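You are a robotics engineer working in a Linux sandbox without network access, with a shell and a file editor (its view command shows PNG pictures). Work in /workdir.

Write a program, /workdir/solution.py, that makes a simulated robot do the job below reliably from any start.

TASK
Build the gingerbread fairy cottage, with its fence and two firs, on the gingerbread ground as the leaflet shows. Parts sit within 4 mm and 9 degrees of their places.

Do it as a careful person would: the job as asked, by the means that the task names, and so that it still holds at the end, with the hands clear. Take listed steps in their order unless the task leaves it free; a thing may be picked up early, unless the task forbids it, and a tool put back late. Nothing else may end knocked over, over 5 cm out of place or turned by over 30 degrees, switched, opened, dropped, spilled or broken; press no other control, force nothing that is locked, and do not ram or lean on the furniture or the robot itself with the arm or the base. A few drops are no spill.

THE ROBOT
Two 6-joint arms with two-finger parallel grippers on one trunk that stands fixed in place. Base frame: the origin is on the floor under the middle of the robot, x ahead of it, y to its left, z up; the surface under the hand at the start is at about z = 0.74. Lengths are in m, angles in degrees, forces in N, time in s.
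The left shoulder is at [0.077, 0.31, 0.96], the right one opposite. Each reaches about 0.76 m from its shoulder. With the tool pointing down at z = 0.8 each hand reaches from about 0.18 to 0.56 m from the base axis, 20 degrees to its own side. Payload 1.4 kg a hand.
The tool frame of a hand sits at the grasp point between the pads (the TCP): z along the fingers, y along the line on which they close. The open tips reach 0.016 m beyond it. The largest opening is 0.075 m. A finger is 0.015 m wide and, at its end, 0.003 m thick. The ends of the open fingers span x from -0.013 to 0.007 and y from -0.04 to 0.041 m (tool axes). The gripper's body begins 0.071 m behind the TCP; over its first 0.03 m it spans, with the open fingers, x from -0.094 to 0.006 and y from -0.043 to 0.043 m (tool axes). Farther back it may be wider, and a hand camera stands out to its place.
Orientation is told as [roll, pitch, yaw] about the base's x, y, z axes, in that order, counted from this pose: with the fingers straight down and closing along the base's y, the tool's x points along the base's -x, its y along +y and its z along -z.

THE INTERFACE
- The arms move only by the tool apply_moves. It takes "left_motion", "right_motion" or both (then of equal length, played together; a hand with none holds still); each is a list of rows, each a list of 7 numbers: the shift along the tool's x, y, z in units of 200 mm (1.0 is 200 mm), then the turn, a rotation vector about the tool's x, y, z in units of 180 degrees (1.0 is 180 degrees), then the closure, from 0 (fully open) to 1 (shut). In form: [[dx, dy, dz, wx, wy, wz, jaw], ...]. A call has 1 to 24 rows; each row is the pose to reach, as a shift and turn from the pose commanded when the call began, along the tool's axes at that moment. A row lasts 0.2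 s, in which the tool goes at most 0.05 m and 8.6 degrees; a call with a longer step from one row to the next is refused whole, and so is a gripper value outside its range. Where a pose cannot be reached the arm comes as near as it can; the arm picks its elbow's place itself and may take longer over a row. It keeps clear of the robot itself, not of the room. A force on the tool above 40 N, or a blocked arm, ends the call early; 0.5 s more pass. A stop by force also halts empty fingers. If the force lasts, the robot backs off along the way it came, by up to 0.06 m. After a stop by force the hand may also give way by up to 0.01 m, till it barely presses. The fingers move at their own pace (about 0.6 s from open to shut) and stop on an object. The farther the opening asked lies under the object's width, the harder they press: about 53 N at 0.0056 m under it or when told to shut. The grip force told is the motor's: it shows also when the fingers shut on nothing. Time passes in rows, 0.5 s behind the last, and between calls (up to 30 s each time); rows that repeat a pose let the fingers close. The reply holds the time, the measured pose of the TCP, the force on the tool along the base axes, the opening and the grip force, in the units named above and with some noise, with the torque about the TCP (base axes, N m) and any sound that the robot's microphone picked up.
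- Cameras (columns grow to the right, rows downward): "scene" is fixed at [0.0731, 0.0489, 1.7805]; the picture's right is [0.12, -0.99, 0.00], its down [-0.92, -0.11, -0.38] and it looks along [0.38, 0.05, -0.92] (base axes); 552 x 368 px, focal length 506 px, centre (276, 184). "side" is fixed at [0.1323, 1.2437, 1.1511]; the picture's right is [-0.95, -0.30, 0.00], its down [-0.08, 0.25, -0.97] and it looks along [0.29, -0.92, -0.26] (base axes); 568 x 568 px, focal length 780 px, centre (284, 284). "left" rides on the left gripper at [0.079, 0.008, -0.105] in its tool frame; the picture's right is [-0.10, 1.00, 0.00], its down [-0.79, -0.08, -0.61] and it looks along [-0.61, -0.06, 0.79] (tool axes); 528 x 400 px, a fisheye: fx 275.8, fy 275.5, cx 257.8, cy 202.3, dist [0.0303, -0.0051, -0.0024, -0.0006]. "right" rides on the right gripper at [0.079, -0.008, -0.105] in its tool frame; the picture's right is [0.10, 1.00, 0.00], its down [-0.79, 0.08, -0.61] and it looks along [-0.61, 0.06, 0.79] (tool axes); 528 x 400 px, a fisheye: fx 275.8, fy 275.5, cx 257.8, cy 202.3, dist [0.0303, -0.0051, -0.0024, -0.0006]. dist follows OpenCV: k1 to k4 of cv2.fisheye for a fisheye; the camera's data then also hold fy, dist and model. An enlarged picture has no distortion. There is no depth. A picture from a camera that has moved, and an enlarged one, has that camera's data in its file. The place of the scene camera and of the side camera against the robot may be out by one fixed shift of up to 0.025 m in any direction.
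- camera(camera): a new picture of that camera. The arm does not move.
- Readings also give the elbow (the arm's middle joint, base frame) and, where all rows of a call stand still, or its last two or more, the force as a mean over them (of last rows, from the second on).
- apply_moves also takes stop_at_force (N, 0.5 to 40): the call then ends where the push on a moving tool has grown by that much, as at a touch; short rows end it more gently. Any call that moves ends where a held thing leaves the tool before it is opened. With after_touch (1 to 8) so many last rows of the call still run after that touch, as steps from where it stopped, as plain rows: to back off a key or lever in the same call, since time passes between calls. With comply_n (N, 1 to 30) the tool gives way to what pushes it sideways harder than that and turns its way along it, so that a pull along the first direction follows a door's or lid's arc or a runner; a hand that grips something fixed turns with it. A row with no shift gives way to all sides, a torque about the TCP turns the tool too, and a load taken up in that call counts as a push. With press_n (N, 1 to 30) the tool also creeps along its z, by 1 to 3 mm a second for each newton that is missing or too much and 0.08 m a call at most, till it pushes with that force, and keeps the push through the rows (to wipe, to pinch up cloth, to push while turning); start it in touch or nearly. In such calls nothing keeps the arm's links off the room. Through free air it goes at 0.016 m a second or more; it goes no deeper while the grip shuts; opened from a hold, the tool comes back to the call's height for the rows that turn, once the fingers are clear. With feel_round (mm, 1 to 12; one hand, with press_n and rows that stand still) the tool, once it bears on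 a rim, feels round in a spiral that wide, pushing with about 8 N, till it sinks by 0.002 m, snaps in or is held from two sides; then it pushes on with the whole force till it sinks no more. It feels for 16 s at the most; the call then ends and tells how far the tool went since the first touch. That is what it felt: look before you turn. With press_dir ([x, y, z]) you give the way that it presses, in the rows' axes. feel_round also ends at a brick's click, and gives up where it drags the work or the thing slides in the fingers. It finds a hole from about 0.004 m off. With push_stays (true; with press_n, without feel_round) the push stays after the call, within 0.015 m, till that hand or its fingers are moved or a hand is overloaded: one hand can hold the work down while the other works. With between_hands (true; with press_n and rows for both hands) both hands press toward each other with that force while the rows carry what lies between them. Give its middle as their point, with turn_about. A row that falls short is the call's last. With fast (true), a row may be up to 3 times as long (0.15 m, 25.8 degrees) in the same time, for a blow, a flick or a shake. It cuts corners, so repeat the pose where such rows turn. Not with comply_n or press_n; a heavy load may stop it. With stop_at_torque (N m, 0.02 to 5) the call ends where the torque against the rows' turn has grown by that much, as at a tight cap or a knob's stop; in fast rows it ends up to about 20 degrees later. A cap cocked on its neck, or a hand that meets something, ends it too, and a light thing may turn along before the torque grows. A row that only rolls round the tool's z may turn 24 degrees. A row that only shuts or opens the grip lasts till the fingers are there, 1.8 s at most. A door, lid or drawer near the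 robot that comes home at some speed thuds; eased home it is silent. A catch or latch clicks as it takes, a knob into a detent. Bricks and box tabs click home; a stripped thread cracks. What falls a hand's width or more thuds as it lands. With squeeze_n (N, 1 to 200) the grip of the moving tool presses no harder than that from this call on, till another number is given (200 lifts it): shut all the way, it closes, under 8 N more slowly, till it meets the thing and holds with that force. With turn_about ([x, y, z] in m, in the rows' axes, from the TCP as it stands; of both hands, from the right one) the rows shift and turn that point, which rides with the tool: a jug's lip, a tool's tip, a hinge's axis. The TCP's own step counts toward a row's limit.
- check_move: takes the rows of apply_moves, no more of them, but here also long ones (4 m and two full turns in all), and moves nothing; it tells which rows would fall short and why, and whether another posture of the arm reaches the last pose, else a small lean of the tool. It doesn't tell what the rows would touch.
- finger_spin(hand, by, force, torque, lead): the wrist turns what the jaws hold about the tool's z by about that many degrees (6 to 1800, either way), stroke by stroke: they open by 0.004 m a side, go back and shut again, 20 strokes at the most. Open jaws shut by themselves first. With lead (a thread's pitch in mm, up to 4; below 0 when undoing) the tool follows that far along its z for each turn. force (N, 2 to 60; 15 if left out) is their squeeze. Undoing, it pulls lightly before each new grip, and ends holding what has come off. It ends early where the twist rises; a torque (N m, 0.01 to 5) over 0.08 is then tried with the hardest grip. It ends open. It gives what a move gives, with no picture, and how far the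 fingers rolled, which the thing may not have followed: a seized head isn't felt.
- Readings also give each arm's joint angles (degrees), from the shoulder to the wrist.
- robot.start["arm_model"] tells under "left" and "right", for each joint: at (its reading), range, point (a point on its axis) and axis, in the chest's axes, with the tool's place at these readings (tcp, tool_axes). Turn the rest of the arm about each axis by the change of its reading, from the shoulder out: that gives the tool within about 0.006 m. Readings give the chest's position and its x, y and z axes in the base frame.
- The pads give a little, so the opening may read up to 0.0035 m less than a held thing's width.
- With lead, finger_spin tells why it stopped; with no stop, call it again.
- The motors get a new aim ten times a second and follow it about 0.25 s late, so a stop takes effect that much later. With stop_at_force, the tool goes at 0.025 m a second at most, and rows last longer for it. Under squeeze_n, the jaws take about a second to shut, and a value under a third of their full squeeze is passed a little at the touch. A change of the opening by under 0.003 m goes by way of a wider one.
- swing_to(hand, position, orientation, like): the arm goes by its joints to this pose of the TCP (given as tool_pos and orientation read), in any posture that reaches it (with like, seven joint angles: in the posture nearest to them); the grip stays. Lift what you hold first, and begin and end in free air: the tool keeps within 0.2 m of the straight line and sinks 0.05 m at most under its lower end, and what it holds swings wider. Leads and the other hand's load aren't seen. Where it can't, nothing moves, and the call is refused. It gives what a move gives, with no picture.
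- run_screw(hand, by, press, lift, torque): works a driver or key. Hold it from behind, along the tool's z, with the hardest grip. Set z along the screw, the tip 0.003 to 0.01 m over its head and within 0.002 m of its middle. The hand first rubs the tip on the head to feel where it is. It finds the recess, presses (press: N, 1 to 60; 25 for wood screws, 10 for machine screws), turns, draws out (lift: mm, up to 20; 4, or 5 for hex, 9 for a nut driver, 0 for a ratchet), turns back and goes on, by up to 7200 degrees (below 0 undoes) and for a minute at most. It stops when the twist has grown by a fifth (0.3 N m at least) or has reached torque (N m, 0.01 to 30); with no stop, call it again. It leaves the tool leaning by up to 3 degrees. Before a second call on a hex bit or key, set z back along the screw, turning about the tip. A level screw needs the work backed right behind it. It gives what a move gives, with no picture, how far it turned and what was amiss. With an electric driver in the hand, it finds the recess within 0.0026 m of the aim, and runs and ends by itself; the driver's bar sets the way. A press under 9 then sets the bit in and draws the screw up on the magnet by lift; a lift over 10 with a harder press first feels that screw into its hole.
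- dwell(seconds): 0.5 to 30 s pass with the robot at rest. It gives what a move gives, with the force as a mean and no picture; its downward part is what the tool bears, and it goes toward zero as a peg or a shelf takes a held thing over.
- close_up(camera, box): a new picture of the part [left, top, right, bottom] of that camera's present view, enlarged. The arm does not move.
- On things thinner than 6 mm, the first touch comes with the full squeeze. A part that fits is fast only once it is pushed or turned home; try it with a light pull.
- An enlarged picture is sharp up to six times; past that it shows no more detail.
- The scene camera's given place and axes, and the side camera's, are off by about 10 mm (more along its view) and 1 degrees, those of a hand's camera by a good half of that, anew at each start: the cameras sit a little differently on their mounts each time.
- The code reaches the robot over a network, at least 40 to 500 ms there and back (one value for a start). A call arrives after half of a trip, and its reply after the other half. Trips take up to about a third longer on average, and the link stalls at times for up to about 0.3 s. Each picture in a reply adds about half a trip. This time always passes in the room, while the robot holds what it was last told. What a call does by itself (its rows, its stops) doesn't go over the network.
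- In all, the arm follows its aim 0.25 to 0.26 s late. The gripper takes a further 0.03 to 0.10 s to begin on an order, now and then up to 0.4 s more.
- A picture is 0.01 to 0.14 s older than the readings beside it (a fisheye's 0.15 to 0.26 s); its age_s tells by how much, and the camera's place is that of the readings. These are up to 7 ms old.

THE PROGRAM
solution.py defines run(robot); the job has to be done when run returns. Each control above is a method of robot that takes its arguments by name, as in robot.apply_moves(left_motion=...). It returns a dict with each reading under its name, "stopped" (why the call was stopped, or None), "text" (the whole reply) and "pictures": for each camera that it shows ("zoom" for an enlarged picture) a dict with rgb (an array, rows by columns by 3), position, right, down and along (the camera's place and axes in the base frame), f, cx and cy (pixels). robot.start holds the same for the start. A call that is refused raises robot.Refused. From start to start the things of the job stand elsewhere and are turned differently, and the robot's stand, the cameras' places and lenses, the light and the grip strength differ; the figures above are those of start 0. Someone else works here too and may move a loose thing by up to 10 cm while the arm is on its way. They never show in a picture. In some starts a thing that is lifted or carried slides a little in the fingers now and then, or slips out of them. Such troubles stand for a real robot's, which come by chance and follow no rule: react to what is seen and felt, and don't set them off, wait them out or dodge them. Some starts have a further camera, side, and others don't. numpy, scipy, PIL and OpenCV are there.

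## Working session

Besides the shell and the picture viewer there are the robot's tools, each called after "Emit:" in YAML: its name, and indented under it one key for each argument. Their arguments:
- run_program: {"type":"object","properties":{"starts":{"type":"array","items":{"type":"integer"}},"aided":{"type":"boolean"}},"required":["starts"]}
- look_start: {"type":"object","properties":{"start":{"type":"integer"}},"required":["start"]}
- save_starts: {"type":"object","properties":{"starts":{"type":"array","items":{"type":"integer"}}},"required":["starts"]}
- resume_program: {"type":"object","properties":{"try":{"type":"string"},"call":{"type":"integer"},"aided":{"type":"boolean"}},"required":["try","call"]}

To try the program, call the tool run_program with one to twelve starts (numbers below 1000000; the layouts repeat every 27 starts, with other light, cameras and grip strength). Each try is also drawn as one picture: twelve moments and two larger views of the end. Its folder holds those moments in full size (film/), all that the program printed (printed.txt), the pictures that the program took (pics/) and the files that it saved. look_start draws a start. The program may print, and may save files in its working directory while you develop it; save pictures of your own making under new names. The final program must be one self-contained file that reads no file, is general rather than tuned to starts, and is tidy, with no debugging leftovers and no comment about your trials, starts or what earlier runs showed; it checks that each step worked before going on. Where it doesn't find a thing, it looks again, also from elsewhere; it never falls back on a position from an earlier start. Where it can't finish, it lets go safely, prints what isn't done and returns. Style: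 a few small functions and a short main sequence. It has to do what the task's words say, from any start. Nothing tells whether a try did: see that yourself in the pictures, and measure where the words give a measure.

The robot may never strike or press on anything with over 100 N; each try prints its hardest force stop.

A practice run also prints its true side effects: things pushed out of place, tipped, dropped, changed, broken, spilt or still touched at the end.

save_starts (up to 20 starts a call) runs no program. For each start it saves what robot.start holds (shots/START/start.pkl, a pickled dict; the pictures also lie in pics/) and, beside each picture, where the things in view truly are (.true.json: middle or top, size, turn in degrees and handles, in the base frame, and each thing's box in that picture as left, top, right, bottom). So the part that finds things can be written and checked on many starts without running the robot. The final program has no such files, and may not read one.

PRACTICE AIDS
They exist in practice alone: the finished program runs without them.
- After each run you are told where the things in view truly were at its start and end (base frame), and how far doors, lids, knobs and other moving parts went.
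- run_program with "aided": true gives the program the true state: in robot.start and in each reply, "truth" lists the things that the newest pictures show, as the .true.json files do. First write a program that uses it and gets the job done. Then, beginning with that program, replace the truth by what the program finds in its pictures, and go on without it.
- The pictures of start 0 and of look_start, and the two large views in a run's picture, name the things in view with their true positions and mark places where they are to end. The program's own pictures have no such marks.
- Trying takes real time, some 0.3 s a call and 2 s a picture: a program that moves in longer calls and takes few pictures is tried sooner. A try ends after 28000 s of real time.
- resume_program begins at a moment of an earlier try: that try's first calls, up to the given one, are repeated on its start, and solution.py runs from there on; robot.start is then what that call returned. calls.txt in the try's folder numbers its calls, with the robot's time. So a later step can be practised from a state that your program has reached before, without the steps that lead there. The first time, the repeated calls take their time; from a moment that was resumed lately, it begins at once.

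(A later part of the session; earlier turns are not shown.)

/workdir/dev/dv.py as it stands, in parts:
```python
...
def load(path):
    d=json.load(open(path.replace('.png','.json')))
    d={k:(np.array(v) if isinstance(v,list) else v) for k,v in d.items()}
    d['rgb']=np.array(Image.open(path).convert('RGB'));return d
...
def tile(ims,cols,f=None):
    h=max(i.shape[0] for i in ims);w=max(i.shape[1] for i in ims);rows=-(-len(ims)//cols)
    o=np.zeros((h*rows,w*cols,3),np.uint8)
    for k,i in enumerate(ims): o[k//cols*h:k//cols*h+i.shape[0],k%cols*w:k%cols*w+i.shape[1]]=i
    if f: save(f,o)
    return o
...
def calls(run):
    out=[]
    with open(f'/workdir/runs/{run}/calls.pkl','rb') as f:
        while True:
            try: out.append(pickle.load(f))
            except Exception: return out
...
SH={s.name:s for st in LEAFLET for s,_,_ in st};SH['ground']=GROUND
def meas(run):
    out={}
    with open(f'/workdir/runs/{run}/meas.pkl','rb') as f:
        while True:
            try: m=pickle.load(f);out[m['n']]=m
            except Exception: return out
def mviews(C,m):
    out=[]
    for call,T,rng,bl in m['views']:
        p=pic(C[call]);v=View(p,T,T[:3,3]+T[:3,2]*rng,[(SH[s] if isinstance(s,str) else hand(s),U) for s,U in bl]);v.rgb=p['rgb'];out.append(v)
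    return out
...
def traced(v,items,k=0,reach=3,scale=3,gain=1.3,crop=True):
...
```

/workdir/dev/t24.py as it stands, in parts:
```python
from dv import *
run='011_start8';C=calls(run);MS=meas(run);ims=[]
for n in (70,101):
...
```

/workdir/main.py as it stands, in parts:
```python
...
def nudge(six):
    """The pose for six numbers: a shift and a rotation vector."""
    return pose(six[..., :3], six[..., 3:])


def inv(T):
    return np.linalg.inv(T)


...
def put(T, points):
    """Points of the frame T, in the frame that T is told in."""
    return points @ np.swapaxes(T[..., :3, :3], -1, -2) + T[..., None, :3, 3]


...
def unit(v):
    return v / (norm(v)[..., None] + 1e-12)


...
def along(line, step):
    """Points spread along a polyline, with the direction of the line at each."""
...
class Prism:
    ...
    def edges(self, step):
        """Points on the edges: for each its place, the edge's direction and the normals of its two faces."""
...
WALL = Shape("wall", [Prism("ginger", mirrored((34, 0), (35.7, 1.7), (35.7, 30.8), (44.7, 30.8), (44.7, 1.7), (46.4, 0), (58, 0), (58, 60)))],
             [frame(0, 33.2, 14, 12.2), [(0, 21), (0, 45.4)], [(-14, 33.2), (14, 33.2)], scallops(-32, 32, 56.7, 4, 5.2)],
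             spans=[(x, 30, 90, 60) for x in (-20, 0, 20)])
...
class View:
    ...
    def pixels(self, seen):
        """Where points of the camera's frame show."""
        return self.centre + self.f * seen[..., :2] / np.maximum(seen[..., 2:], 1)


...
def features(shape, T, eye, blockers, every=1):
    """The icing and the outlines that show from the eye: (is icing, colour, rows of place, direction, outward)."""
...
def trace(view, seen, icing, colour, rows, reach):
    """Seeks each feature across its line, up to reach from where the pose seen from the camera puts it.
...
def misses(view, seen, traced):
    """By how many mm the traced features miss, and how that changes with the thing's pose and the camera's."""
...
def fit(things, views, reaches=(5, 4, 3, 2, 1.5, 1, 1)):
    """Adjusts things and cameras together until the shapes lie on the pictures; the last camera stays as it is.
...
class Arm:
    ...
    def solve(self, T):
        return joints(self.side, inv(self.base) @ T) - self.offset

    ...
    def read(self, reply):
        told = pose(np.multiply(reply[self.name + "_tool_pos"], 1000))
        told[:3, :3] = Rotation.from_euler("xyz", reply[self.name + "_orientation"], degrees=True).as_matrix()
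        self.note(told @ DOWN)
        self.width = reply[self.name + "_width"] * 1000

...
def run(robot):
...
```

View /workdir/v/a.png

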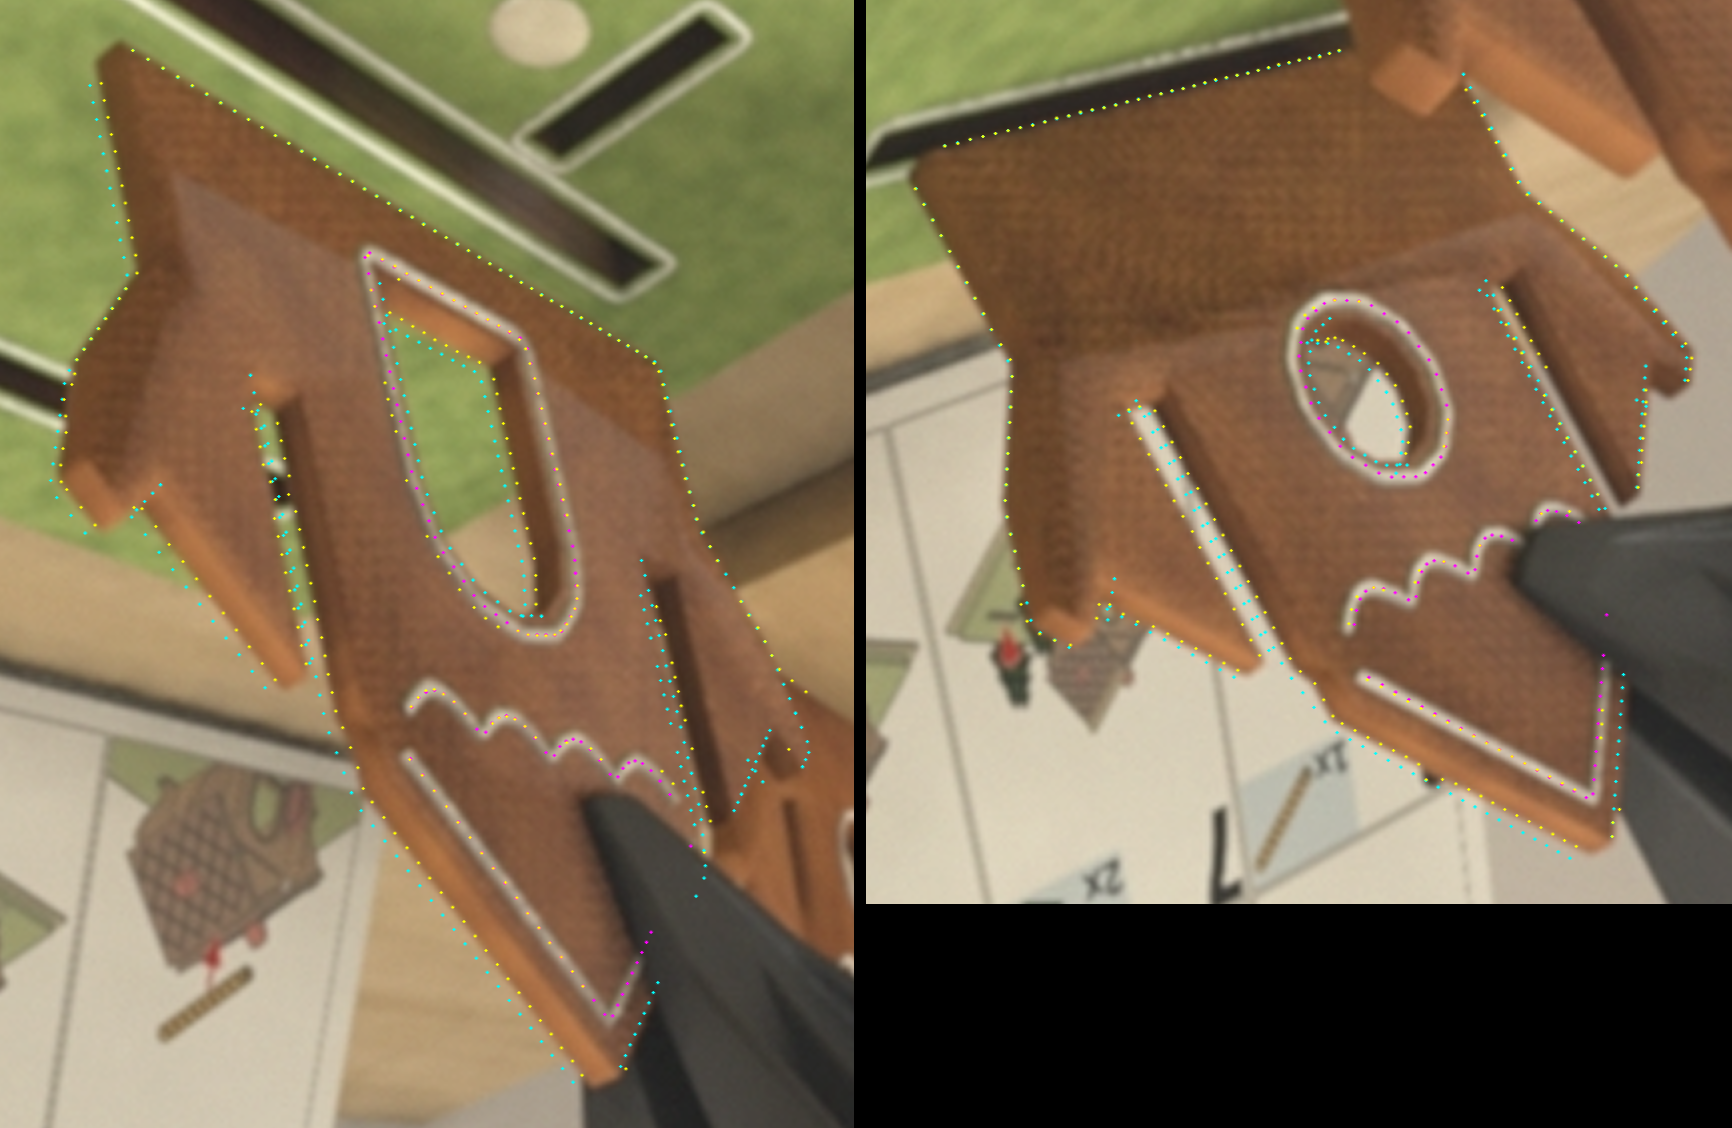

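```bash
cd /workdir; python3 - <<'E'
import json
for t in json.load(open('shots/0/pics/000_scene.true.json'))['things']: print({k:v for k,v in t.items() if k not in('box',)})
E
cat dev/shp.py | head -70
```

```text
{'name': 'gingerbread ground', 'centre': [0.47, 0.077, 0.751], 'size': [0.32, 0.22, 0.022], 'yaw': -9.0, 'tilt': 0, 'foot_top_z': [0.74, 0.762]}
{'name': 'doorway gable', 'centre': [0.563, 0.382, 0.811], 'size': [0.156, 0.007, 0.13], 'yaw': -111.0, 'tilt': 4, 'foot_top_z': [0.746, 0.876]}
{'name': 'window gable', 'centre': [0.61, 0.365, 0.811], 'size': [0.156, 0.007, 0.13], 'yaw': -111.0, 'tilt': 4, 'foot_top_z': [0.746, 0.876]}
{'name': 'cottage door', 'centre': [0.451, -0.148, 0.775], 'size': [0.03, 0.007, 0.058], 'yaw': -95.0, 'tilt': 0, 'foot_top_z': [0.746, 0.804]}
{'name': 'cottage fence', 'centre': [0.442, -0.245, 0.771], 'size': [0.09, 0.007, 0.05], 'yaw': -95.0, 'tilt': 0, 'foot_top_z': [0.746, 0.796]}
{'name': 'cottage wall', 'centre': [0.465, 0.419, 0.776], 'size': [0.116, 0.007, 0.06], 'yaw': -111.0, 'tilt': 0, 'foot_top_z': [0.746, 0.806]}
{'name': 'forked fir half', 'centre': [0.5, -0.163, 0.788], 'size': [0.072, 0.007, 0.084], 'yaw': -95.0, 'tilt': 0, 'foot_top_z': [0.746, 0.83]}
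{'name': 'pointed fir half', 'centre': [0.55, -0.168, 0.792], 'size': [0.072, 0.007, 0.092], 'yaw': -95.0, 'tilt': 0, 'foot_top_z': [0.746, 0.838]}
{'name': 'cottage wall', 'centre': [0.512, 0.402, 0.776], 'size': [0.116, 0.007, 0.06], 'yaw': -111.0, 'tilt': 0, 'foot_top_z': [0.746, 0.806]}
{'name': 'forked fir half', 'centre': [0.49, -0.267, 0.788], 'size': [0.072, 0.007, 0.084], 'yaw': -95.0, 'tilt': 0, 'foot_top_z': [0.746, 0.83]}
{'name': 'pointed fir half', 'centre': [0.54, -0.271, 0.792], 'size': [0.072, 0.007, 0.092], 'yaw': -95.0, 'tilt': 0, 'foot_top_z': [0.746, 0.838]}
{'name': 'cottage roof', 'centre': [0.326, 0.446, 0.76], 'size': [0.092, 0.12, 0.025], 'yaw': 2.0, 'tilt': 0, 'foot_top_z': [0.748, 0.773]}
{'name': 'cottage roof', 'centre': [0.331, 0.296, 0.76], 'size': [0.092, 0.12, 0.025], 'yaw': 2.0, 'tilt': 0, 'foot_top_z': [0.748, 0.773]}
{'name': 'wafer ridge roll', 'centre': [0.301, -0.168, 0.752], 'size': [0.013, 0.12, 0.013], 'yaw': 88.0, 'tilt': 98, 'foot_top_z': [0.739, 0.765]}
{'name': 'marble roof board', 'centre': [0.329, 0.371, 0.744], 'size': [0.28, 0.1, 0.008], 'yaw': -88.0, 'tilt': 0, 'foot_top_z': [0.74, 0.748]}
{'name': 'moss brownie', 'centre': [0.388, -0.43, 0.758], 'size': [0.05, 0.085, 0.02], 'yaw': -90.0, 'tilt': 0, 'foot_top_z': [0.748, 0.768]}
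from dv import *
P=dict(gb=58,gk=30,mx=72,my=48,ex=78,ey=64.5,e2x=72.3,e2y=70.5,hx=66,hy=64,so=46.5,soy=83.5,sb=41.5,si=37.5,siy=88,s2x=34.5,s2y=95.5,gt=130,
 vx=33,vy=91,vt=123,scx=30,scy=84,scs=5,dw=16,db=14,dy=47,dr=16,diw=18,dib=12,dir_=18,diy=47,wy=52,wr=13,wir=15,
 wso=44.5,wsi=35.5,wst=30,wc=2,wfy=32.5,wfx=14,wfh=12.5,wsx=32,wsy=56,wss=5,
 oy=43,oiw=10,oib=16,oiy=43,oir=10,
 fs=39,fn=39,fb=15,ft=41,fry=31,frx=42,fp=18,
 t0=4,t1x=20,t1y=30,t1w=28,t2x=12,t2y=56,t2w=19,ktop=9.3,ks=4.5,ksb=47.5,kc=2,ptop=1.5,ps=4.5,psb=36.5,pc=2,
 i1y=18,i1a=8,i1b=26,i1s=5,i2y=41,i2a=8,i2b=21,i2s=5,i3y=68,i3b=11,i3s=5,ktab=24)
def lines(p):
    class p_: pass
    q=p_();q.__dict__.update(p);p=q
    G=mirrored((p.gb,0),(p.gb,p.gk),(p.mx,p.my),(p.ex,p.ey),(p.e2x,p.e2y),(p.hx,p.hy),(p.so,p.soy),(p.so,p.sb),(p.si,p.sb),(p.si,p.siy),(p.s2x,p.s2y),(0,p.gt))
    GI=[[(-p.vx,p.vy),(0,p.vt),(p.vx,p.vy)],scallops(-p.scx,p.scx,p.scy,4,p.scs)]
    def tiers(y): return [(36,y),(36,y+p.t0),(p.t1x,y+p.t1y),(p.t1w,y+p.t1y),(p.t2x,y+p.t2y),(p.t2w,y+p.t2y)]
    def snow(y): return [scallops(s*a,s*b,y+h,2,g) for s in(1,-1) for a,b,h,g in((p.i1a,p.i1b,p.i1y,p.i1s),(p.i2a,p.i2b,p.i2y,p.i2s))]
    return {'doorway gable':('ginger',[G,[(p.dw,p.db),(-p.dw,p.db),*arc(0,p.dy,p.dr,180,0,6)]],GI+[[(p.diw,p.dib),(-p.diw,p.dib),*arc(0,p.diy,p.dir_,180,0,6),(p.diw,p.dib)]]),
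    'window gable':('ginger',[G,arc(0,p.wy,p.wr,360,30,11)],GI+[arc(0,p.wy,p.wir,0,360,12)]),
    'wall':('ginger',[mirrored((p.wsi-p.wc,0),(p.wsi,p.wc),(p.wsi,p.wst),(p.wso,p.wst),(p.wso,p.wc),(p.wso+p.wc,0),(58,0),(58,60))],[frame(0,p.wfy,p.wfx,p.wfh),[(0,p.wfy-p.wfh),(0,p.wfy+p.wfh)],[(-p.wfx,p.wfy),(p.wfx,p.wfy)],scallops(-p.wsx,p.wsx,p.wsy,4,p.wss)]),
    'door':('red',[[(-15,0),(15,0),*arc(0,p.oy,15,0,180,6)]],[[(-p.oiw,p.oib),(p.oiw,p.oib),*arc(0,p.oiy,p.oir,0,180,6),(-p.oiw,p.oib)]]),
    'fence':('ginger',[mirrored((45,0),(45,p.fs),(36,50),(27,p.fn),(18,50),(9,p.fn),(0,50))],[[(x*p.fp,p.fb),(x*p.fp,p.ft)] for x in range(-2,3)]+[[(-p.frx,p.fry),(p.frx,p.fry)]]),
    'forked fir':('fir',[mirrored((p.ktab,0),(p.ktab,12),*tiers(12),(p.ktop,84),(p.ks+p.kc,84),(p.ks,84-p.kc),(p.ks,p.ksb))],snow(12)),
    'pointed fir':('fir',[mirrored((p.ps,p.psb),(p.ps,p.pc),(p.ps+p.pc,0),*tiers(0),(p.ptop,92))],snow(0)+[scallops(-p.i3b,p.i3b,p.i3y,2,p.i3s)])}
def shapes(p): return {n:Shape(n,[Prism(c,L[0],L[1:])],I,step=2) for n,(c,L,I) in lines(p).items()}
def segs(p,n,icing):
    c,L,I=lines(p)[n]
    ls=[np.array(l,float) for l in I] if icing else [np.array([*l,l[0]],float) for l in L]
    return np.concatenate([np.stack([l[:-1],l[1:]],1) for l in ls])
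if __name__=='__main__':
    F=pickle.load(open('t1.pkl','rb'));names=dict(wall='wall',dgab='doorway gable',wgab='window gable',door='door',fence='fence',fork='forked fir',point='pointed fir')
    sets=[]
    for (n,f),(s,T) in F.items():
        p=load(f'../runs/006_start{s}/pics/{f}_zoom.png');sets.append([names[n],T,[(p,camT(p),[])]])
    for n in (1,6,7,10):
        room,V,parts=room9(n);tr=truths(n)[1:]
        for k in sorted({v[0] for v in V if isinstance(v[0],int)}):
            if tr[k][0] not in(ROOF,ROLL): sets.append([tr[k][0].name,pose((3,4,0))@tr[k][1],[(p,T,b+tr[:k]+tr[k+1:]) for tag,p,T,b,a in V if tag==k]])
    keys=list(P)
    for it in range(4):
        S=shapes(P);H=np.eye(len(keys)+3)/4;g=np.zeros(len(keys)+3);qs=[]
        base={(n,i):segs(P,n,i) for n in S for i in(0,1)}
        dS={k:np.array([segs({**P,key:P[key]+.01},*k)-v for key in keys])/.01 for k,v in base.items()}
        for e in sets:
            n=e[0];views=[View(p,T,blockers=b) for p,T,b in e[2]]
            (e[1],),(q,)=fit([(S[n],e[1],(8,8,8,5,5,5))],views,reaches=(8,6,4,3,2,1.5,1,1) if it==0 else (3,2,1.5,1,1));qs.append(q)
            if q<.45: continue
            for v in views:
                Js=[];ms=[]
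                for icing,colour,rows in features(S[n],e[1],v.T[:3,3],[(S[n],e[1]),*v.blockers]):
                    t,_=trace(v,e[1],icing,colour,rows,2.5 if it<2 else 1.5)
                    if not len(t): continue
                    m,own,_=misses(v,e[1],t);sg=base[n,int(icing)];a=sg[:,0];d=sg[:,1]-a
                    u=(np.einsum('nsi,si->ns',t[:,None,:2]-a,d)/(d*d).sum(1)).clip(0,1);j=norm(a+u[...,None]*d-t[:,None,:2]).argmin(1);u=u[np.arange(len(j)),j]
                    D=dS[n,int(icing)][:,j];dp=D[:,:,0]*(1-u[:,None])+D[:,:,1]*u[:,None]
                    zs=own[:,2]*np.sign(t[:,2])
                    Js.append(np.c_[np.einsum('kni,ni->nk',dp,own[:,:2]),zs*(not icing),zs*icing,0*zs+(not icing),own]);ms.append(m)
                J=np.concatenate(Js);m=np.concatenate(ms);w=2/(1+(m/(.8 if it<2 else .4))**2)**2
                A=(J.T*w)@J;b=(J.T*w)@m;K=np.linalg.inv(A[-6:,-6:]+np.eye(6)*.5)
                H+=A[:-6,:-6]-A[:-6,-6:]@K@A[-6:,:-6];g+=b[:-6]-A[:-6,-6:]@K@b[-6:]
        x=-np.linalg.solve(H,g)
        for k,d in zip(keys,x): P[k]+=d
        print(it,np.mean(qs).round(3),'half,bead,bias',x[-3:],flush=True)
    sd=np.sqrt(np.diag(np.linalg.inv(H)))
    print(', '.join(f'{k}={P[k]:.1f}'+('?' if s>.3 else '') for k,s in zip(keys,sd)))
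    pickle.dump((P,[(e[0],e[1]) for e in sets]),open('shp.pkl','wb'))
```

```bash
cd /workdir/dev; cat > t25.py <<'E'
from dv import *
import copy
def variant(s,half,bead):
    s=copy.copy(s);s.edges=[e.copy() for e in s.edges];s.icing=s.icing.copy()
    s.edges[0][:,0,2]*=half/3.5;s.icing[:,0,2]=np.sign(s.icing[:,0,2])*(half+bead);return s
sets=[]
for run in('011_start8','011_start0','011_start7'):
    C=calls(run);MS=meas(run);seen=set()
    for n,m in MS.items():
        if n>170 or (run=='011_start0' and n>110): continue
        for v,(call,*_) in zip(mviews(C,m),m['views']):
            s=SH[m['names'][0]];T=m['after'][0];e=unit(put(inv(T),v.T[None,:3,3])[0]-s.middle)
            if call in seen or not .3<abs(e[2])<.85 or not m['ok']: continue
            seen.add(call);v.blockers=v.blockers+[(SH[k],U) for k,U in zip(m['names'][1:],m['after'][1:])]
            sets.append((run[-1],call,s,T,v,abs(e[2])))
print(len(sets))
for r,call,s,T,v,f in sets:
    row=[]
    for half,bead in((3.5,.5),(3,.5),(2.5,.5),(2.5,1),(2,.5)):
        q=variant(s,half,bead);(U,),ag=fit([(q,T,(6,6,6,4,4,4))],[v],reaches=(4,3,2,1.5,1,1));row.append(ag[0,0])
    print(r,call,s.name[:6],f'{f:.2f} {v.range:.0f}',np.array(row))
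E
python3 t25.py
```

```text
12
8 58 doorwa 0.45 243 [0.72 0.65 0.48 0.55 0.46]
8 69 doorwa 0.49 351 [0.39 0.43 0.62 0.61 0.6 ]
8 76 doorwa 0.48 351 [0.47 0.6  0.67 0.67 0.54]
8 79 window 0.46 252 [0.54 0.54 0.51 0.54 0.47]
8 92 window 0.55 373 [0.39 0.45 0.58 0.53 0.66]
8 100 window 0.58 373 [0.39 0.46 0.57 0.53 0.65]
8 107 window 0.58 374 [0.42 0.57 0.63 0.65 0.64]
8 136 wall 0.57 205 [0.68 0.58 0.54 0.54 0.49]
8 159 wall 0.83 251 [0.52 0.51 0.52 0.53 0.48]
0 57 doorwa 0.36 255 [0.7  0.6  0.48 0.5  0.46]
7 63 doorwa 0.36 250 [0.72 0.65 0.52 0.62 0.48]
7 65 doorwa 0.72 194 [0.67 0.64 0.55 0.57 0.49]
```

```bash
cd /workdir/dev; cat > t24.py <<'E'
from dv import *
ims=[]
for run,n in (('011_start8',58),('011_start8',79),('011_start7',65)):
    C=calls(run);MS=meas(run);m=MS[n];V=mviews(C,m);S=[SH[s] for s in m['names']];v=V[-1]
    (T,),ag=fit([(S[0],m['after'][0],(6,6,6,4,4,4))],[v],reaches=(2,1.5,1,1));print(ag,v.f,v.range,put(inv(T),v.T[None,:3,3]))
    im=traced(v,[(S[0],T)],scale=3);ims.append(im[:1100,:900])
tile(ims[:2],2,'/workdir/v/a.png')
E
python3 t24.py
```

```text
[[0.72]] 417.1 243.05851484742794 [[  62.65  271.2  -108.89]]
[[0.54]] 506.4 252.10554897436418 [[117.85 256.45 115.26]]
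[[0.67]] 415.7 194.1852644229991 [[   5.48  201.05 -139.5 ]]
```

View /workdir/v/a.png

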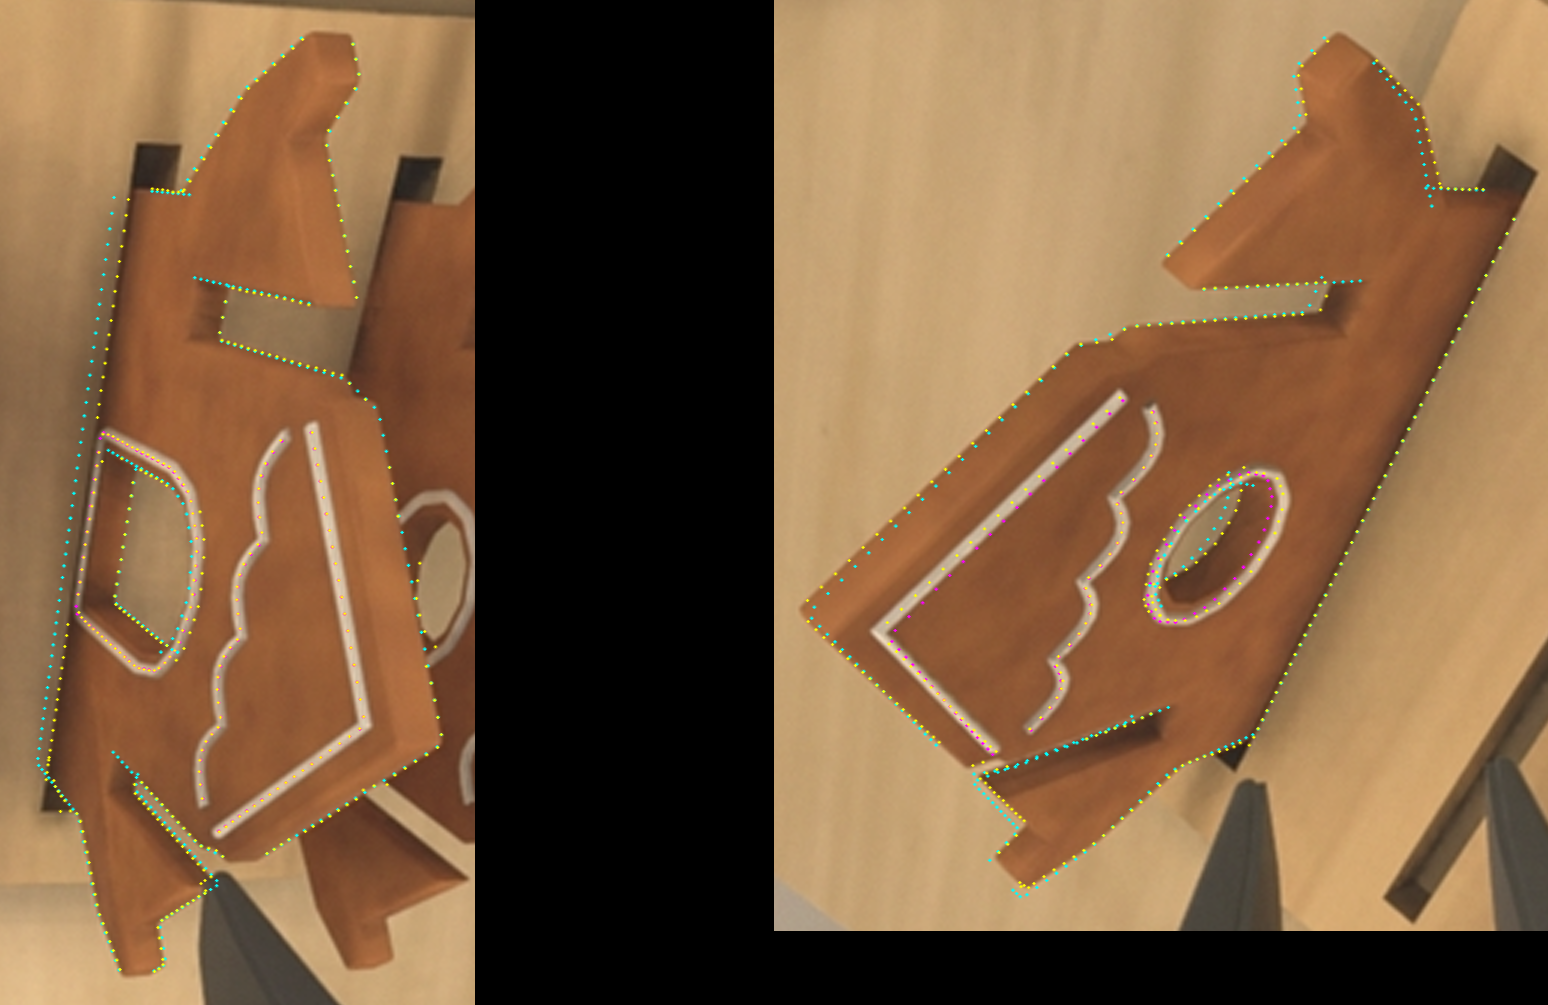

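```bash
cd /workdir/dev; cat > t26.py <<'E'
exec(open('t25.py').read().split('print(len(sets))')[0])
def fit2(s,T,v,free):
    x=np.zeros(3)
    G=features(s,T,v.T[:3,3],[(s,T),*v.blockers])
    G=[(a,b,r[put(T,r[:,0])[:,2]>760]) for a,b,r in G]
    for reach in(3,3,2.5,2.5,2,2):
        tr=[(g[0],trace(v,inv(v.T)@T,*g,reach)[0]) for g in G]
        for _ in range(4):
            Js=[];ms=[]
            for ic,t in tr:
                m,own,_=misses(v,inv(v.T)@T,t);zs=own[:,2]*np.sign(t[:,2])
                E=np.c_[zs,zs*ic,-(0*zs+(not ic))]*free;Js.append(np.c_[own,E]);ms.append(m+E@x)
            J=np.concatenate(Js);m=np.concatenate(ms);w=2/(1+(m/(.25*reach))**2)**2
            d=-np.linalg.solve((J.T*w)@J+np.eye(9)*.02,(J.T*w)@m);T=T@nudge(d[:6]);x+=d[6:]
    return x,np.mean(abs(m)<.3),T
for r,call,s,T,v,f in sets:
    T=fit([(variant(s,3,.5),T,(6,6,6,4,4,4))],[v],reaches=(4,3,2))[0][0]
    print(r,call,s.name[:6],f'{f:.2f} {v.range:.0f}',*[f'{x[np.array(fr)>0]} {q:.2f} |' for fr in((0,0,0),(1,0,0),(0,0,1),(1,0,1),(1,1,1)) for x,q,_ in [fit2(s,T,v,np.array(fr))]])
E
python3 t26.py
```

```text
8 58 doorwa 0.45 243 [] 0.81 | [-0.15] 0.86 | [0.24] 0.86 | [0.04 0.29] 0.86 | [-0.78  0.9  -0.37] 0.95 |
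8 69 doorwa 0.49 351 [] 0.63 | [-1.14] 0.85 | [1.13] 0.63 | [-1.    0.22] 0.90 | [-1.4   0.42 -0.11] 0.89 |
8 76 doorwa 0.48 351 [] 0.53 | [-0.93] 0.85 | [0.91] 0.57 | [-0.68  0.37] 0.90 | [-0.92  0.28  0.17] 0.89 |
8 79 window 0.46 252 [] 0.84 | [-0.15] 0.89 | [0.17] 0.87 | [-0.07  0.11] 0.89 | [-0.71  0.89 -0.27] 0.91 |
8 92 window 0.55 373 [] 0.66 | [-1.58] 0.83 | [1.65] 0.77 | [-1.   0.6] 0.92 | [-2.16  1.19 -0.42] 0.89 |
8 100 window 0.58 373 [] 0.57 | [-1.57] 0.81 | [1.53] 0.80 | [-1.1   0.49] 0.85 | [-2.25  1.23 -0.5 ] 0.87 |
8 107 window 0.58 374 [] 0.51 | [-1.35] 0.75 | [1.35] 0.74 | [-0.69  0.67] 0.89 | [-1.84  1.24 -0.31] 0.90 |
8 136 wall 0.57 205 [] 0.80 | [0.32] 0.90 | [-0.44] 0.89 | [0.4  0.14] 0.89 | [-0.07  0.54 -0.18] 0.94 |
8 159 wall 0.83 251 [] 0.86 | [-0.49] 0.86 | [0.21] 0.88 | [-0.28  0.12] 0.87 | [-3.3   3.95 -0.7 ] 0.86 |
0 57 doorwa 0.36 255 [] 0.84 | [-0.08] 0.85 | [0.06] 0.84 | [-0.17 -0.11] 0.87 | [-0.69  0.76 -0.4 ] 0.93 |
7 63 doorwa 0.36 250 [] 0.85 | [-0.15] 0.85 | [0.17] 0.88 | [-0.1   0.07] 0.86 | [-0.61  0.71 -0.21] 0.92 |
7 65 doorwa 0.72 194 [] 0.88 | [-0.11] 0.91 | [0.05] 0.89 | [-0.15 -0.04] 0.90 | [-0.45  0.47 -0.15] 0.90 |
```

```bash
cd /workdir/dev; cat > t27.py <<'E'
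from dv import *
ims=[]
for run,n in (('011_start0',84),('011_start8',70),('011_start8',93),('011_start8',60),('011_start0',59),('011_start8',122),('011_start8',148),('011_start8',139)):
    C=calls(run);m=meas(run)[n];v=mviews(C,m)[-1];s=SH[m['names'][0]];T=m['after'][0];eye=put(inv(T),v.T[None,:3,3])[0];print(eye)
    L=s.prisms[0].loops[0];half=[p for p in L if p[0]>=57] if s is WALL else L[:12]
    line=np.array(list(half)+([(0,60)] if s is WALL else []))*(np.sign(eye[0]),1)
    pts,_=along(line,.25);zs=np.arange(-9,9,.1)
    P=np.concatenate([pts[:,None]+0*zs[None,:,None],zs[None,:,None]+0*pts[:,None,:1]],-1)
    uv=v.pixels(put(inv(v.T)@T,P.reshape(-1,3))).reshape(len(pts),-1,2).astype(np.float32)
    im=np.uint8(np.clip(cv2.remap(v.rgb,uv[...,0],uv[...,1],cv2.INTER_CUBIC)*1.4,0,255))[::-1].copy()
    for z in(-3.5,3.5): im[::6,int((z+9)*10)]=(0,255,255)
    im[:,-2:]=0;ims.append(im[::-1])
tile(ims,8,'/workdir/v/a.png')
E
python3 t27.py
```

```text
[-147.55  146.82   -3.4 ]
[ 43.87 233.94   0.87]
[  2.72 238.2    0.08]
[ 33.11 278.06   2.22]
[-168.26  184.37   -9.66]
[-118.59  138.5    -2.39]
[-121.76  135.82   -2.95]
[-129.86  175.34   -2.6 ]
```

View /workdir/v/a.png

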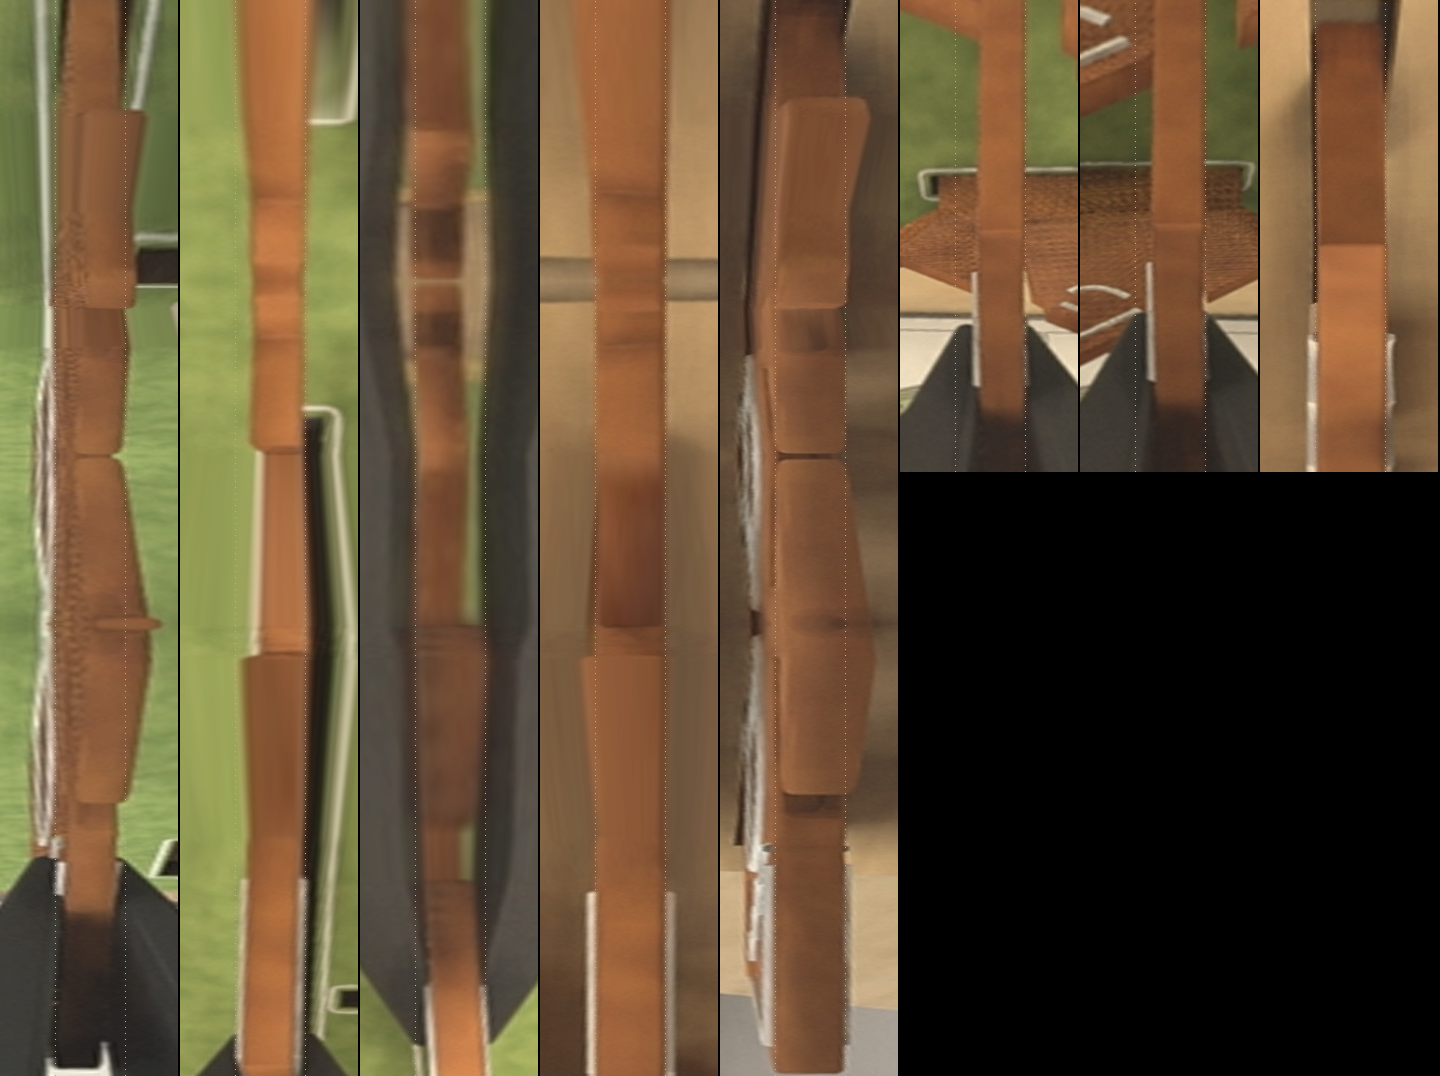

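```bash
cd /workdir/dev; ls ../runs/011_start8 | head -20; cat > t24.py <<'E'
from dv import *
C=calls('011_start8');last=None
for i,(name,kw,d) in enumerate(C):
    for t in d.get('truth',[]):
        if 'doorway' in t['name']:
            k=str({k:v for k,v in t.items() if k not in('box','centre','yaw','tilt','foot_top_z')})
            if k!=last: print(i,t);last=k
for i in (63,64,65): print(C[i][0],{k:v for k,v in C[i][1].items() if 'motion' not in k},C[i][2]['text'][:900])
print(C[-1][2].get('truth'))
E
python3 t24.py | cut -c1-1500; cat ../runs/011_start7/printed.txt | head; grep -n 'jaws' ../runs/011_start7/log.txt | head
```

```text
calls.pkl
calls.txt
film
film.png
hand.pkl
log.txt
meas.pkl
pics
printed.txt
solution.py
state108.pkl
state134.pkl
state160.pkl
state32.pkl
state56.pkl
state77.pkl
0 {'name': 'doorway gable', 'centre': [0.515, 0.381, 0.811], 'size': [0.156, 0.007, 0.13], 'yaw': -100.0, 'tilt': 4, 'foot_top_z': [0.746, 0.876]}
apply_moves {} t: 166.1
left_tool_pos: [0.5151, 0.3665, 0.8497]
left_orientation: [-3.6, 14.3, -101.4]
left_contact_force: [-1.3, -0.5, -0.7]
left_moment: [-0.01, -0.03, 0.02]
left_width: 0.0222
left_finger_force: 0.2
left_joint angles: [2.2, 45.7, 0.0, 74.3, 61.4, 104.6, -98.5]
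left_elbow: [0.2687, 0.2938, 1.1448]
right_tool_pos: [0.2621, -0.4689, 1.1065]
right_orientation: [-13.0, -21.4, -2.3]
right_contact_force: [-0.2, -0.2, -0.1]
right_moment: [0.0, 0.0, 0.02]
right_width: 0.0749
right_finger_force: 0.0
right_joint angles: [-35.2, -10.0, 0.0, 85.3, 79.8, 89.7, -30.4]
right_elbow: [0.0383, -0.284, 1.2198]
left joints allow a turn about the tool's z of: [10.0, -220.0]
chest position: [-0.0002, 0.0001, 0.9601]
chest axes: [[1.0, 0.0, 0.0], [0.0, 1.0, 0.0], [0.0, 0.0, 1.0]]
apply_moves {'squeeze_n': 35} t: 168.5
left_tool_pos: [0.5155, 0.3664, 0.8486]
left_orientation: [-3.6, 14.5, -101.6]
left_contact_force: [-0.6, -0.4, -0.7]
left_mean force: [-0.43, -0.08, 0.35]
left_moment: [-0.03, -0.02, 0.0]
left_width: 0.0047
left_finger_force: 30.5
left_joint angles: [2.3, 45.7, 0.0, 74.6, 61.0, 104.9, -98.6]
left_elbow: [0.2687, 0.2938, 1.1448]
right_tool_pos: [0.2621, -0.4689, 1.1065]
right_orientation: [-13.0, -21.4, -2.3]
right_contact_force: [0.5, 0.5, -0.1]
right_mean force: [0.1, -0.12, 0.0]
right_moment: [-0.01, -0.01, 0.01]
right_width: 0.0749
right_finger_force: 0.1
right_joint angles: [-35.2, -10.0, 0.0, 85.3, 79.8, 89.7, -30.4]
right_elbow: [0.0383, -0.284, 1.2198]
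left joints allow a turn about the tool's z of: [10.0, -220.0]
chest position: [-0.0002, 0.0001, 0.9601]
chest axes: [[1.0, 0.0, 0.0], [0.0, 1.0, 0.0], [0.0, 0.0, 1.0]]
apply_moves {} t: 170.3
left_tool_pos: [0.5136, 0.3668, 0.8779]
left_orientation: [-4.5, 14.2, -101.8]
left_contact_force: [5.1, -0.7, -0.7]
left_moment: [0.02, -0.01, 0.02]
left_width: 0.0047
left_finger_force: 30.5
left_joint angles: [2.2, 44.3, 0.0, 70.1, 67.7, 104.7, -98.8]
left_elbow: [0.2677, 0.2938, 1.1501]
right_tool_pos: [0.2621, -0.4689, 1.1065]
right_orientation: [-13.0, -21.4, -2.3]
right_contact_force: [0.4, -0.1, 0.0]
right_moment: [0.0, -0.02, 0.04]
right_width: 0.0749
right_finger_force: 0.1
right_joint angles: [-35.2, -10.0, 0.0, 85.3, 79.8, 89.7, -30.4]
right_elbow: [0.0383, -0.284, 1.2198]
left joints allow a turn about the tool's z of: [10.0, -220.0]
chest position: [-0.0002, 0.0001, 0.9601]
chest axes: [[1.0, 0.0, 0.0], [0.0, 1.0, 0.0], [0.0, 0.0, 1.0]]
[{'name': 'gingerbread ground', 'centre': [0.476, 0.065, 0.751], 'size': [0.32, 0.22, 0.022], 'yaw': -93.0, 'tilt': 0, 'foot_top_z': [0.74, 0.762]}, {'name': 'doorway gable', 'centre': [0.463, 0.12, 0.815], 'size': [0.156, 0.007, 0.13], 'yaw': 87.0, 'tilt': 0, 'foot_top_z': [0.75, 0.88]}, {'name': 'window gable', 'centre': [0.544, 0.118, 0.815], 'size': [0.156, 0.007, 0.13], 'yaw': 86.0, 'tilt': 0, 'foot_top_z': [0.75, 0.88]}, {'name': 'cottage door', 'centre': [0.476, -0.213, 0.775], 'size': [0.03, 0.007, 0.058], 'yaw': -100.0, 'tilt': 0, 'foot_top_z': [0.746, 0.804]}, {'name': 'cottage fence', 'centre': [0.46, -0.308, 0.771], 'size': [0.09, 0.007, 0.05], 'yaw': -100.0, 'tilt': 0, 'foot_top_z': [0.746, 0.796]}, {'name': 'cottage wall', 'centre': [0.507, 0.16, 0.792], 'size': [0.116, 0.007, 0.06], 'yaw': 178.0, 'tilt': 2, 'foot_top_z':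 [0.762, 0.822]}, {'name': 'forked fir half', 'centre': [0.524, -0.231, 0.788], 'size': [0.072, 0.007, 0.084], 'yaw': -100.0, 'tilt': 0, 'foot_top_z': [0.746, 0.83]}, {'name': 'pointed fir half', 'centre': [0.573, -0.239, 0.792], 'size': [0.072, 0.007, 0.092], 'yaw': -100.0, 'tilt': 0, 'foot_top_z': [0.746, 0.838]}, {'name': 'cottage wall', 'centre': [0.5, 0.077, 0.792], 'size': [0.116, 0.007, 0.06], 'yaw': 178.0, 'tilt': 0, 'foot_top_z': [0.762, 0.822]}, {'name': 'forked fir half', 'centre': [0.506, -0.333, 0.788], 'size': [0.072, 0.007, 0.084], 'yaw': -100.0, 'tilt': 0, 'foot_top_z': [0.746, 0.83]}, {'name': 'pointed fir half', 'centre': [0.55
the doorway gable cannot be made out over its place; trying again
the doorway gable cannot be made out over its place; trying again
the doorway gable cannot be made out over its place; trying again
the doorway gable cannot be made out over its place; trying again
the doorway gable cannot be made out over its place; trying again
the doorway gable cannot be made out over its place; trying again
the doorway gable cannot be made out over its place; trying again
the doorway gable cannot be made out over its place; trying again
Not finished: the doorway gable could not be put in
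end t=281 calls=111 cpu=76 built=0
21:  69    172 cpu  50   jaws 0 -> 62.8 29.2
```

```bash
cd /workdir/dev; grep -n 'squeeze\|jaw' exp1.py exp2.py arm0.py | cut -c1-200 | head; ls ../runs; ls ../runs/006_start11/pics | head -30 | tr '\n' ' '; python3 - <<'E'
import pickle
print([(k,v[0]) for k,v in pickle.load(open('t1.pkl','rb')).items()])
E
cat > t24.py <<'E'
from dv import *
F=pickle.load(open('t1.pkl','rb'));ims=[]
for (n,f),(s,T) in list(F.items())[:8]:
    ims.append(cv2.resize(load(f'../runs/006_start{s}/pics/{f}_zoom.png')['rgb'],(420,420)))
tile(ims,4,'/workdir/v/a.png')
E
python3 t24.py
```

```text
exp1.py:12:            arm.anchor(); arm.jaws(75); room.park(arm)
exp2.py:5:            arm.anchor(); arm.jaws(75); room.park(arm)
arm0.py:6:        s.robot=robot;s.name=name;s.take(robot.start);s.cmd=s.T.copy();s.jaw=0
arm0.py:10:    def path(s,poses,jaw=None,**kw):
arm0.py:11:        if jaw is not None: s.jaw=jaw
arm0.py:16:                rows.append([*map(float,D[:3,3]/.2),*map(float,Rot.from_matrix(D[:3,:3]).as_rotvec()/np.pi),float(s.jaw)])
arm0.py:27:    def go(s,*Ts,jaw=None,hold=0,step=.045,**kw):
arm0.py:30:        return s.path(ps+[ps[-1]]*hold,jaw,**kw)
arm0.py:31:    def grip(s,jaw,**kw): return s.path([s.cmd],jaw,**kw)
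arm0.py:48:def jgo(arm,T,hold=0,jaw=None,**kw):
002_start0
003_start10
004_start0
005_start10
005_start11
005_start8
006_start11
006_start6
006_start8
006_start9
007_start3
007_start9
008_start0
008_start1
008_start10
008_start11
008_start2
008_start3
008_start4
008_start5
008_start6
008_start7
008_start8
008_start9
009_start1
009_start10
009_start6
009_start7
010_start7
010_start8
011_start0
011_start7
011_start8
000_left.json 000_left.png 000_right.json 000_right.png 000_scene.json 000_scene.png 000_side.json 000_side.png 002_left.json 002_left.png 007_left.json 007_left.png 011_right.json 011_right.png 012_zoom.json 012_zoom.png 014_right.json 014_right.png 015_zoom.json 015_zoom.png 016_left.json 016_left.png 017_zoom.json 017_zoom.png 025_left.json 025_left.png 029_left.json 029_left.png 034_right.json 034_right.png [(('wall', '012'), 11), (('wall', '015'), 11), (('dgab', '035'), 11), (('dgab', '038'), 11), (('wgab', '057'), 11), (('wgab', '061'), 11), (('door', '012'), 9), (('door', '016'), 9), (('fence', '036'), 9), (('fence', '039'), 9), (('fork', '059'), 9), (('fork', '063'), 9), (('point', '083'), 9), (('point', '086'), 9)]
```

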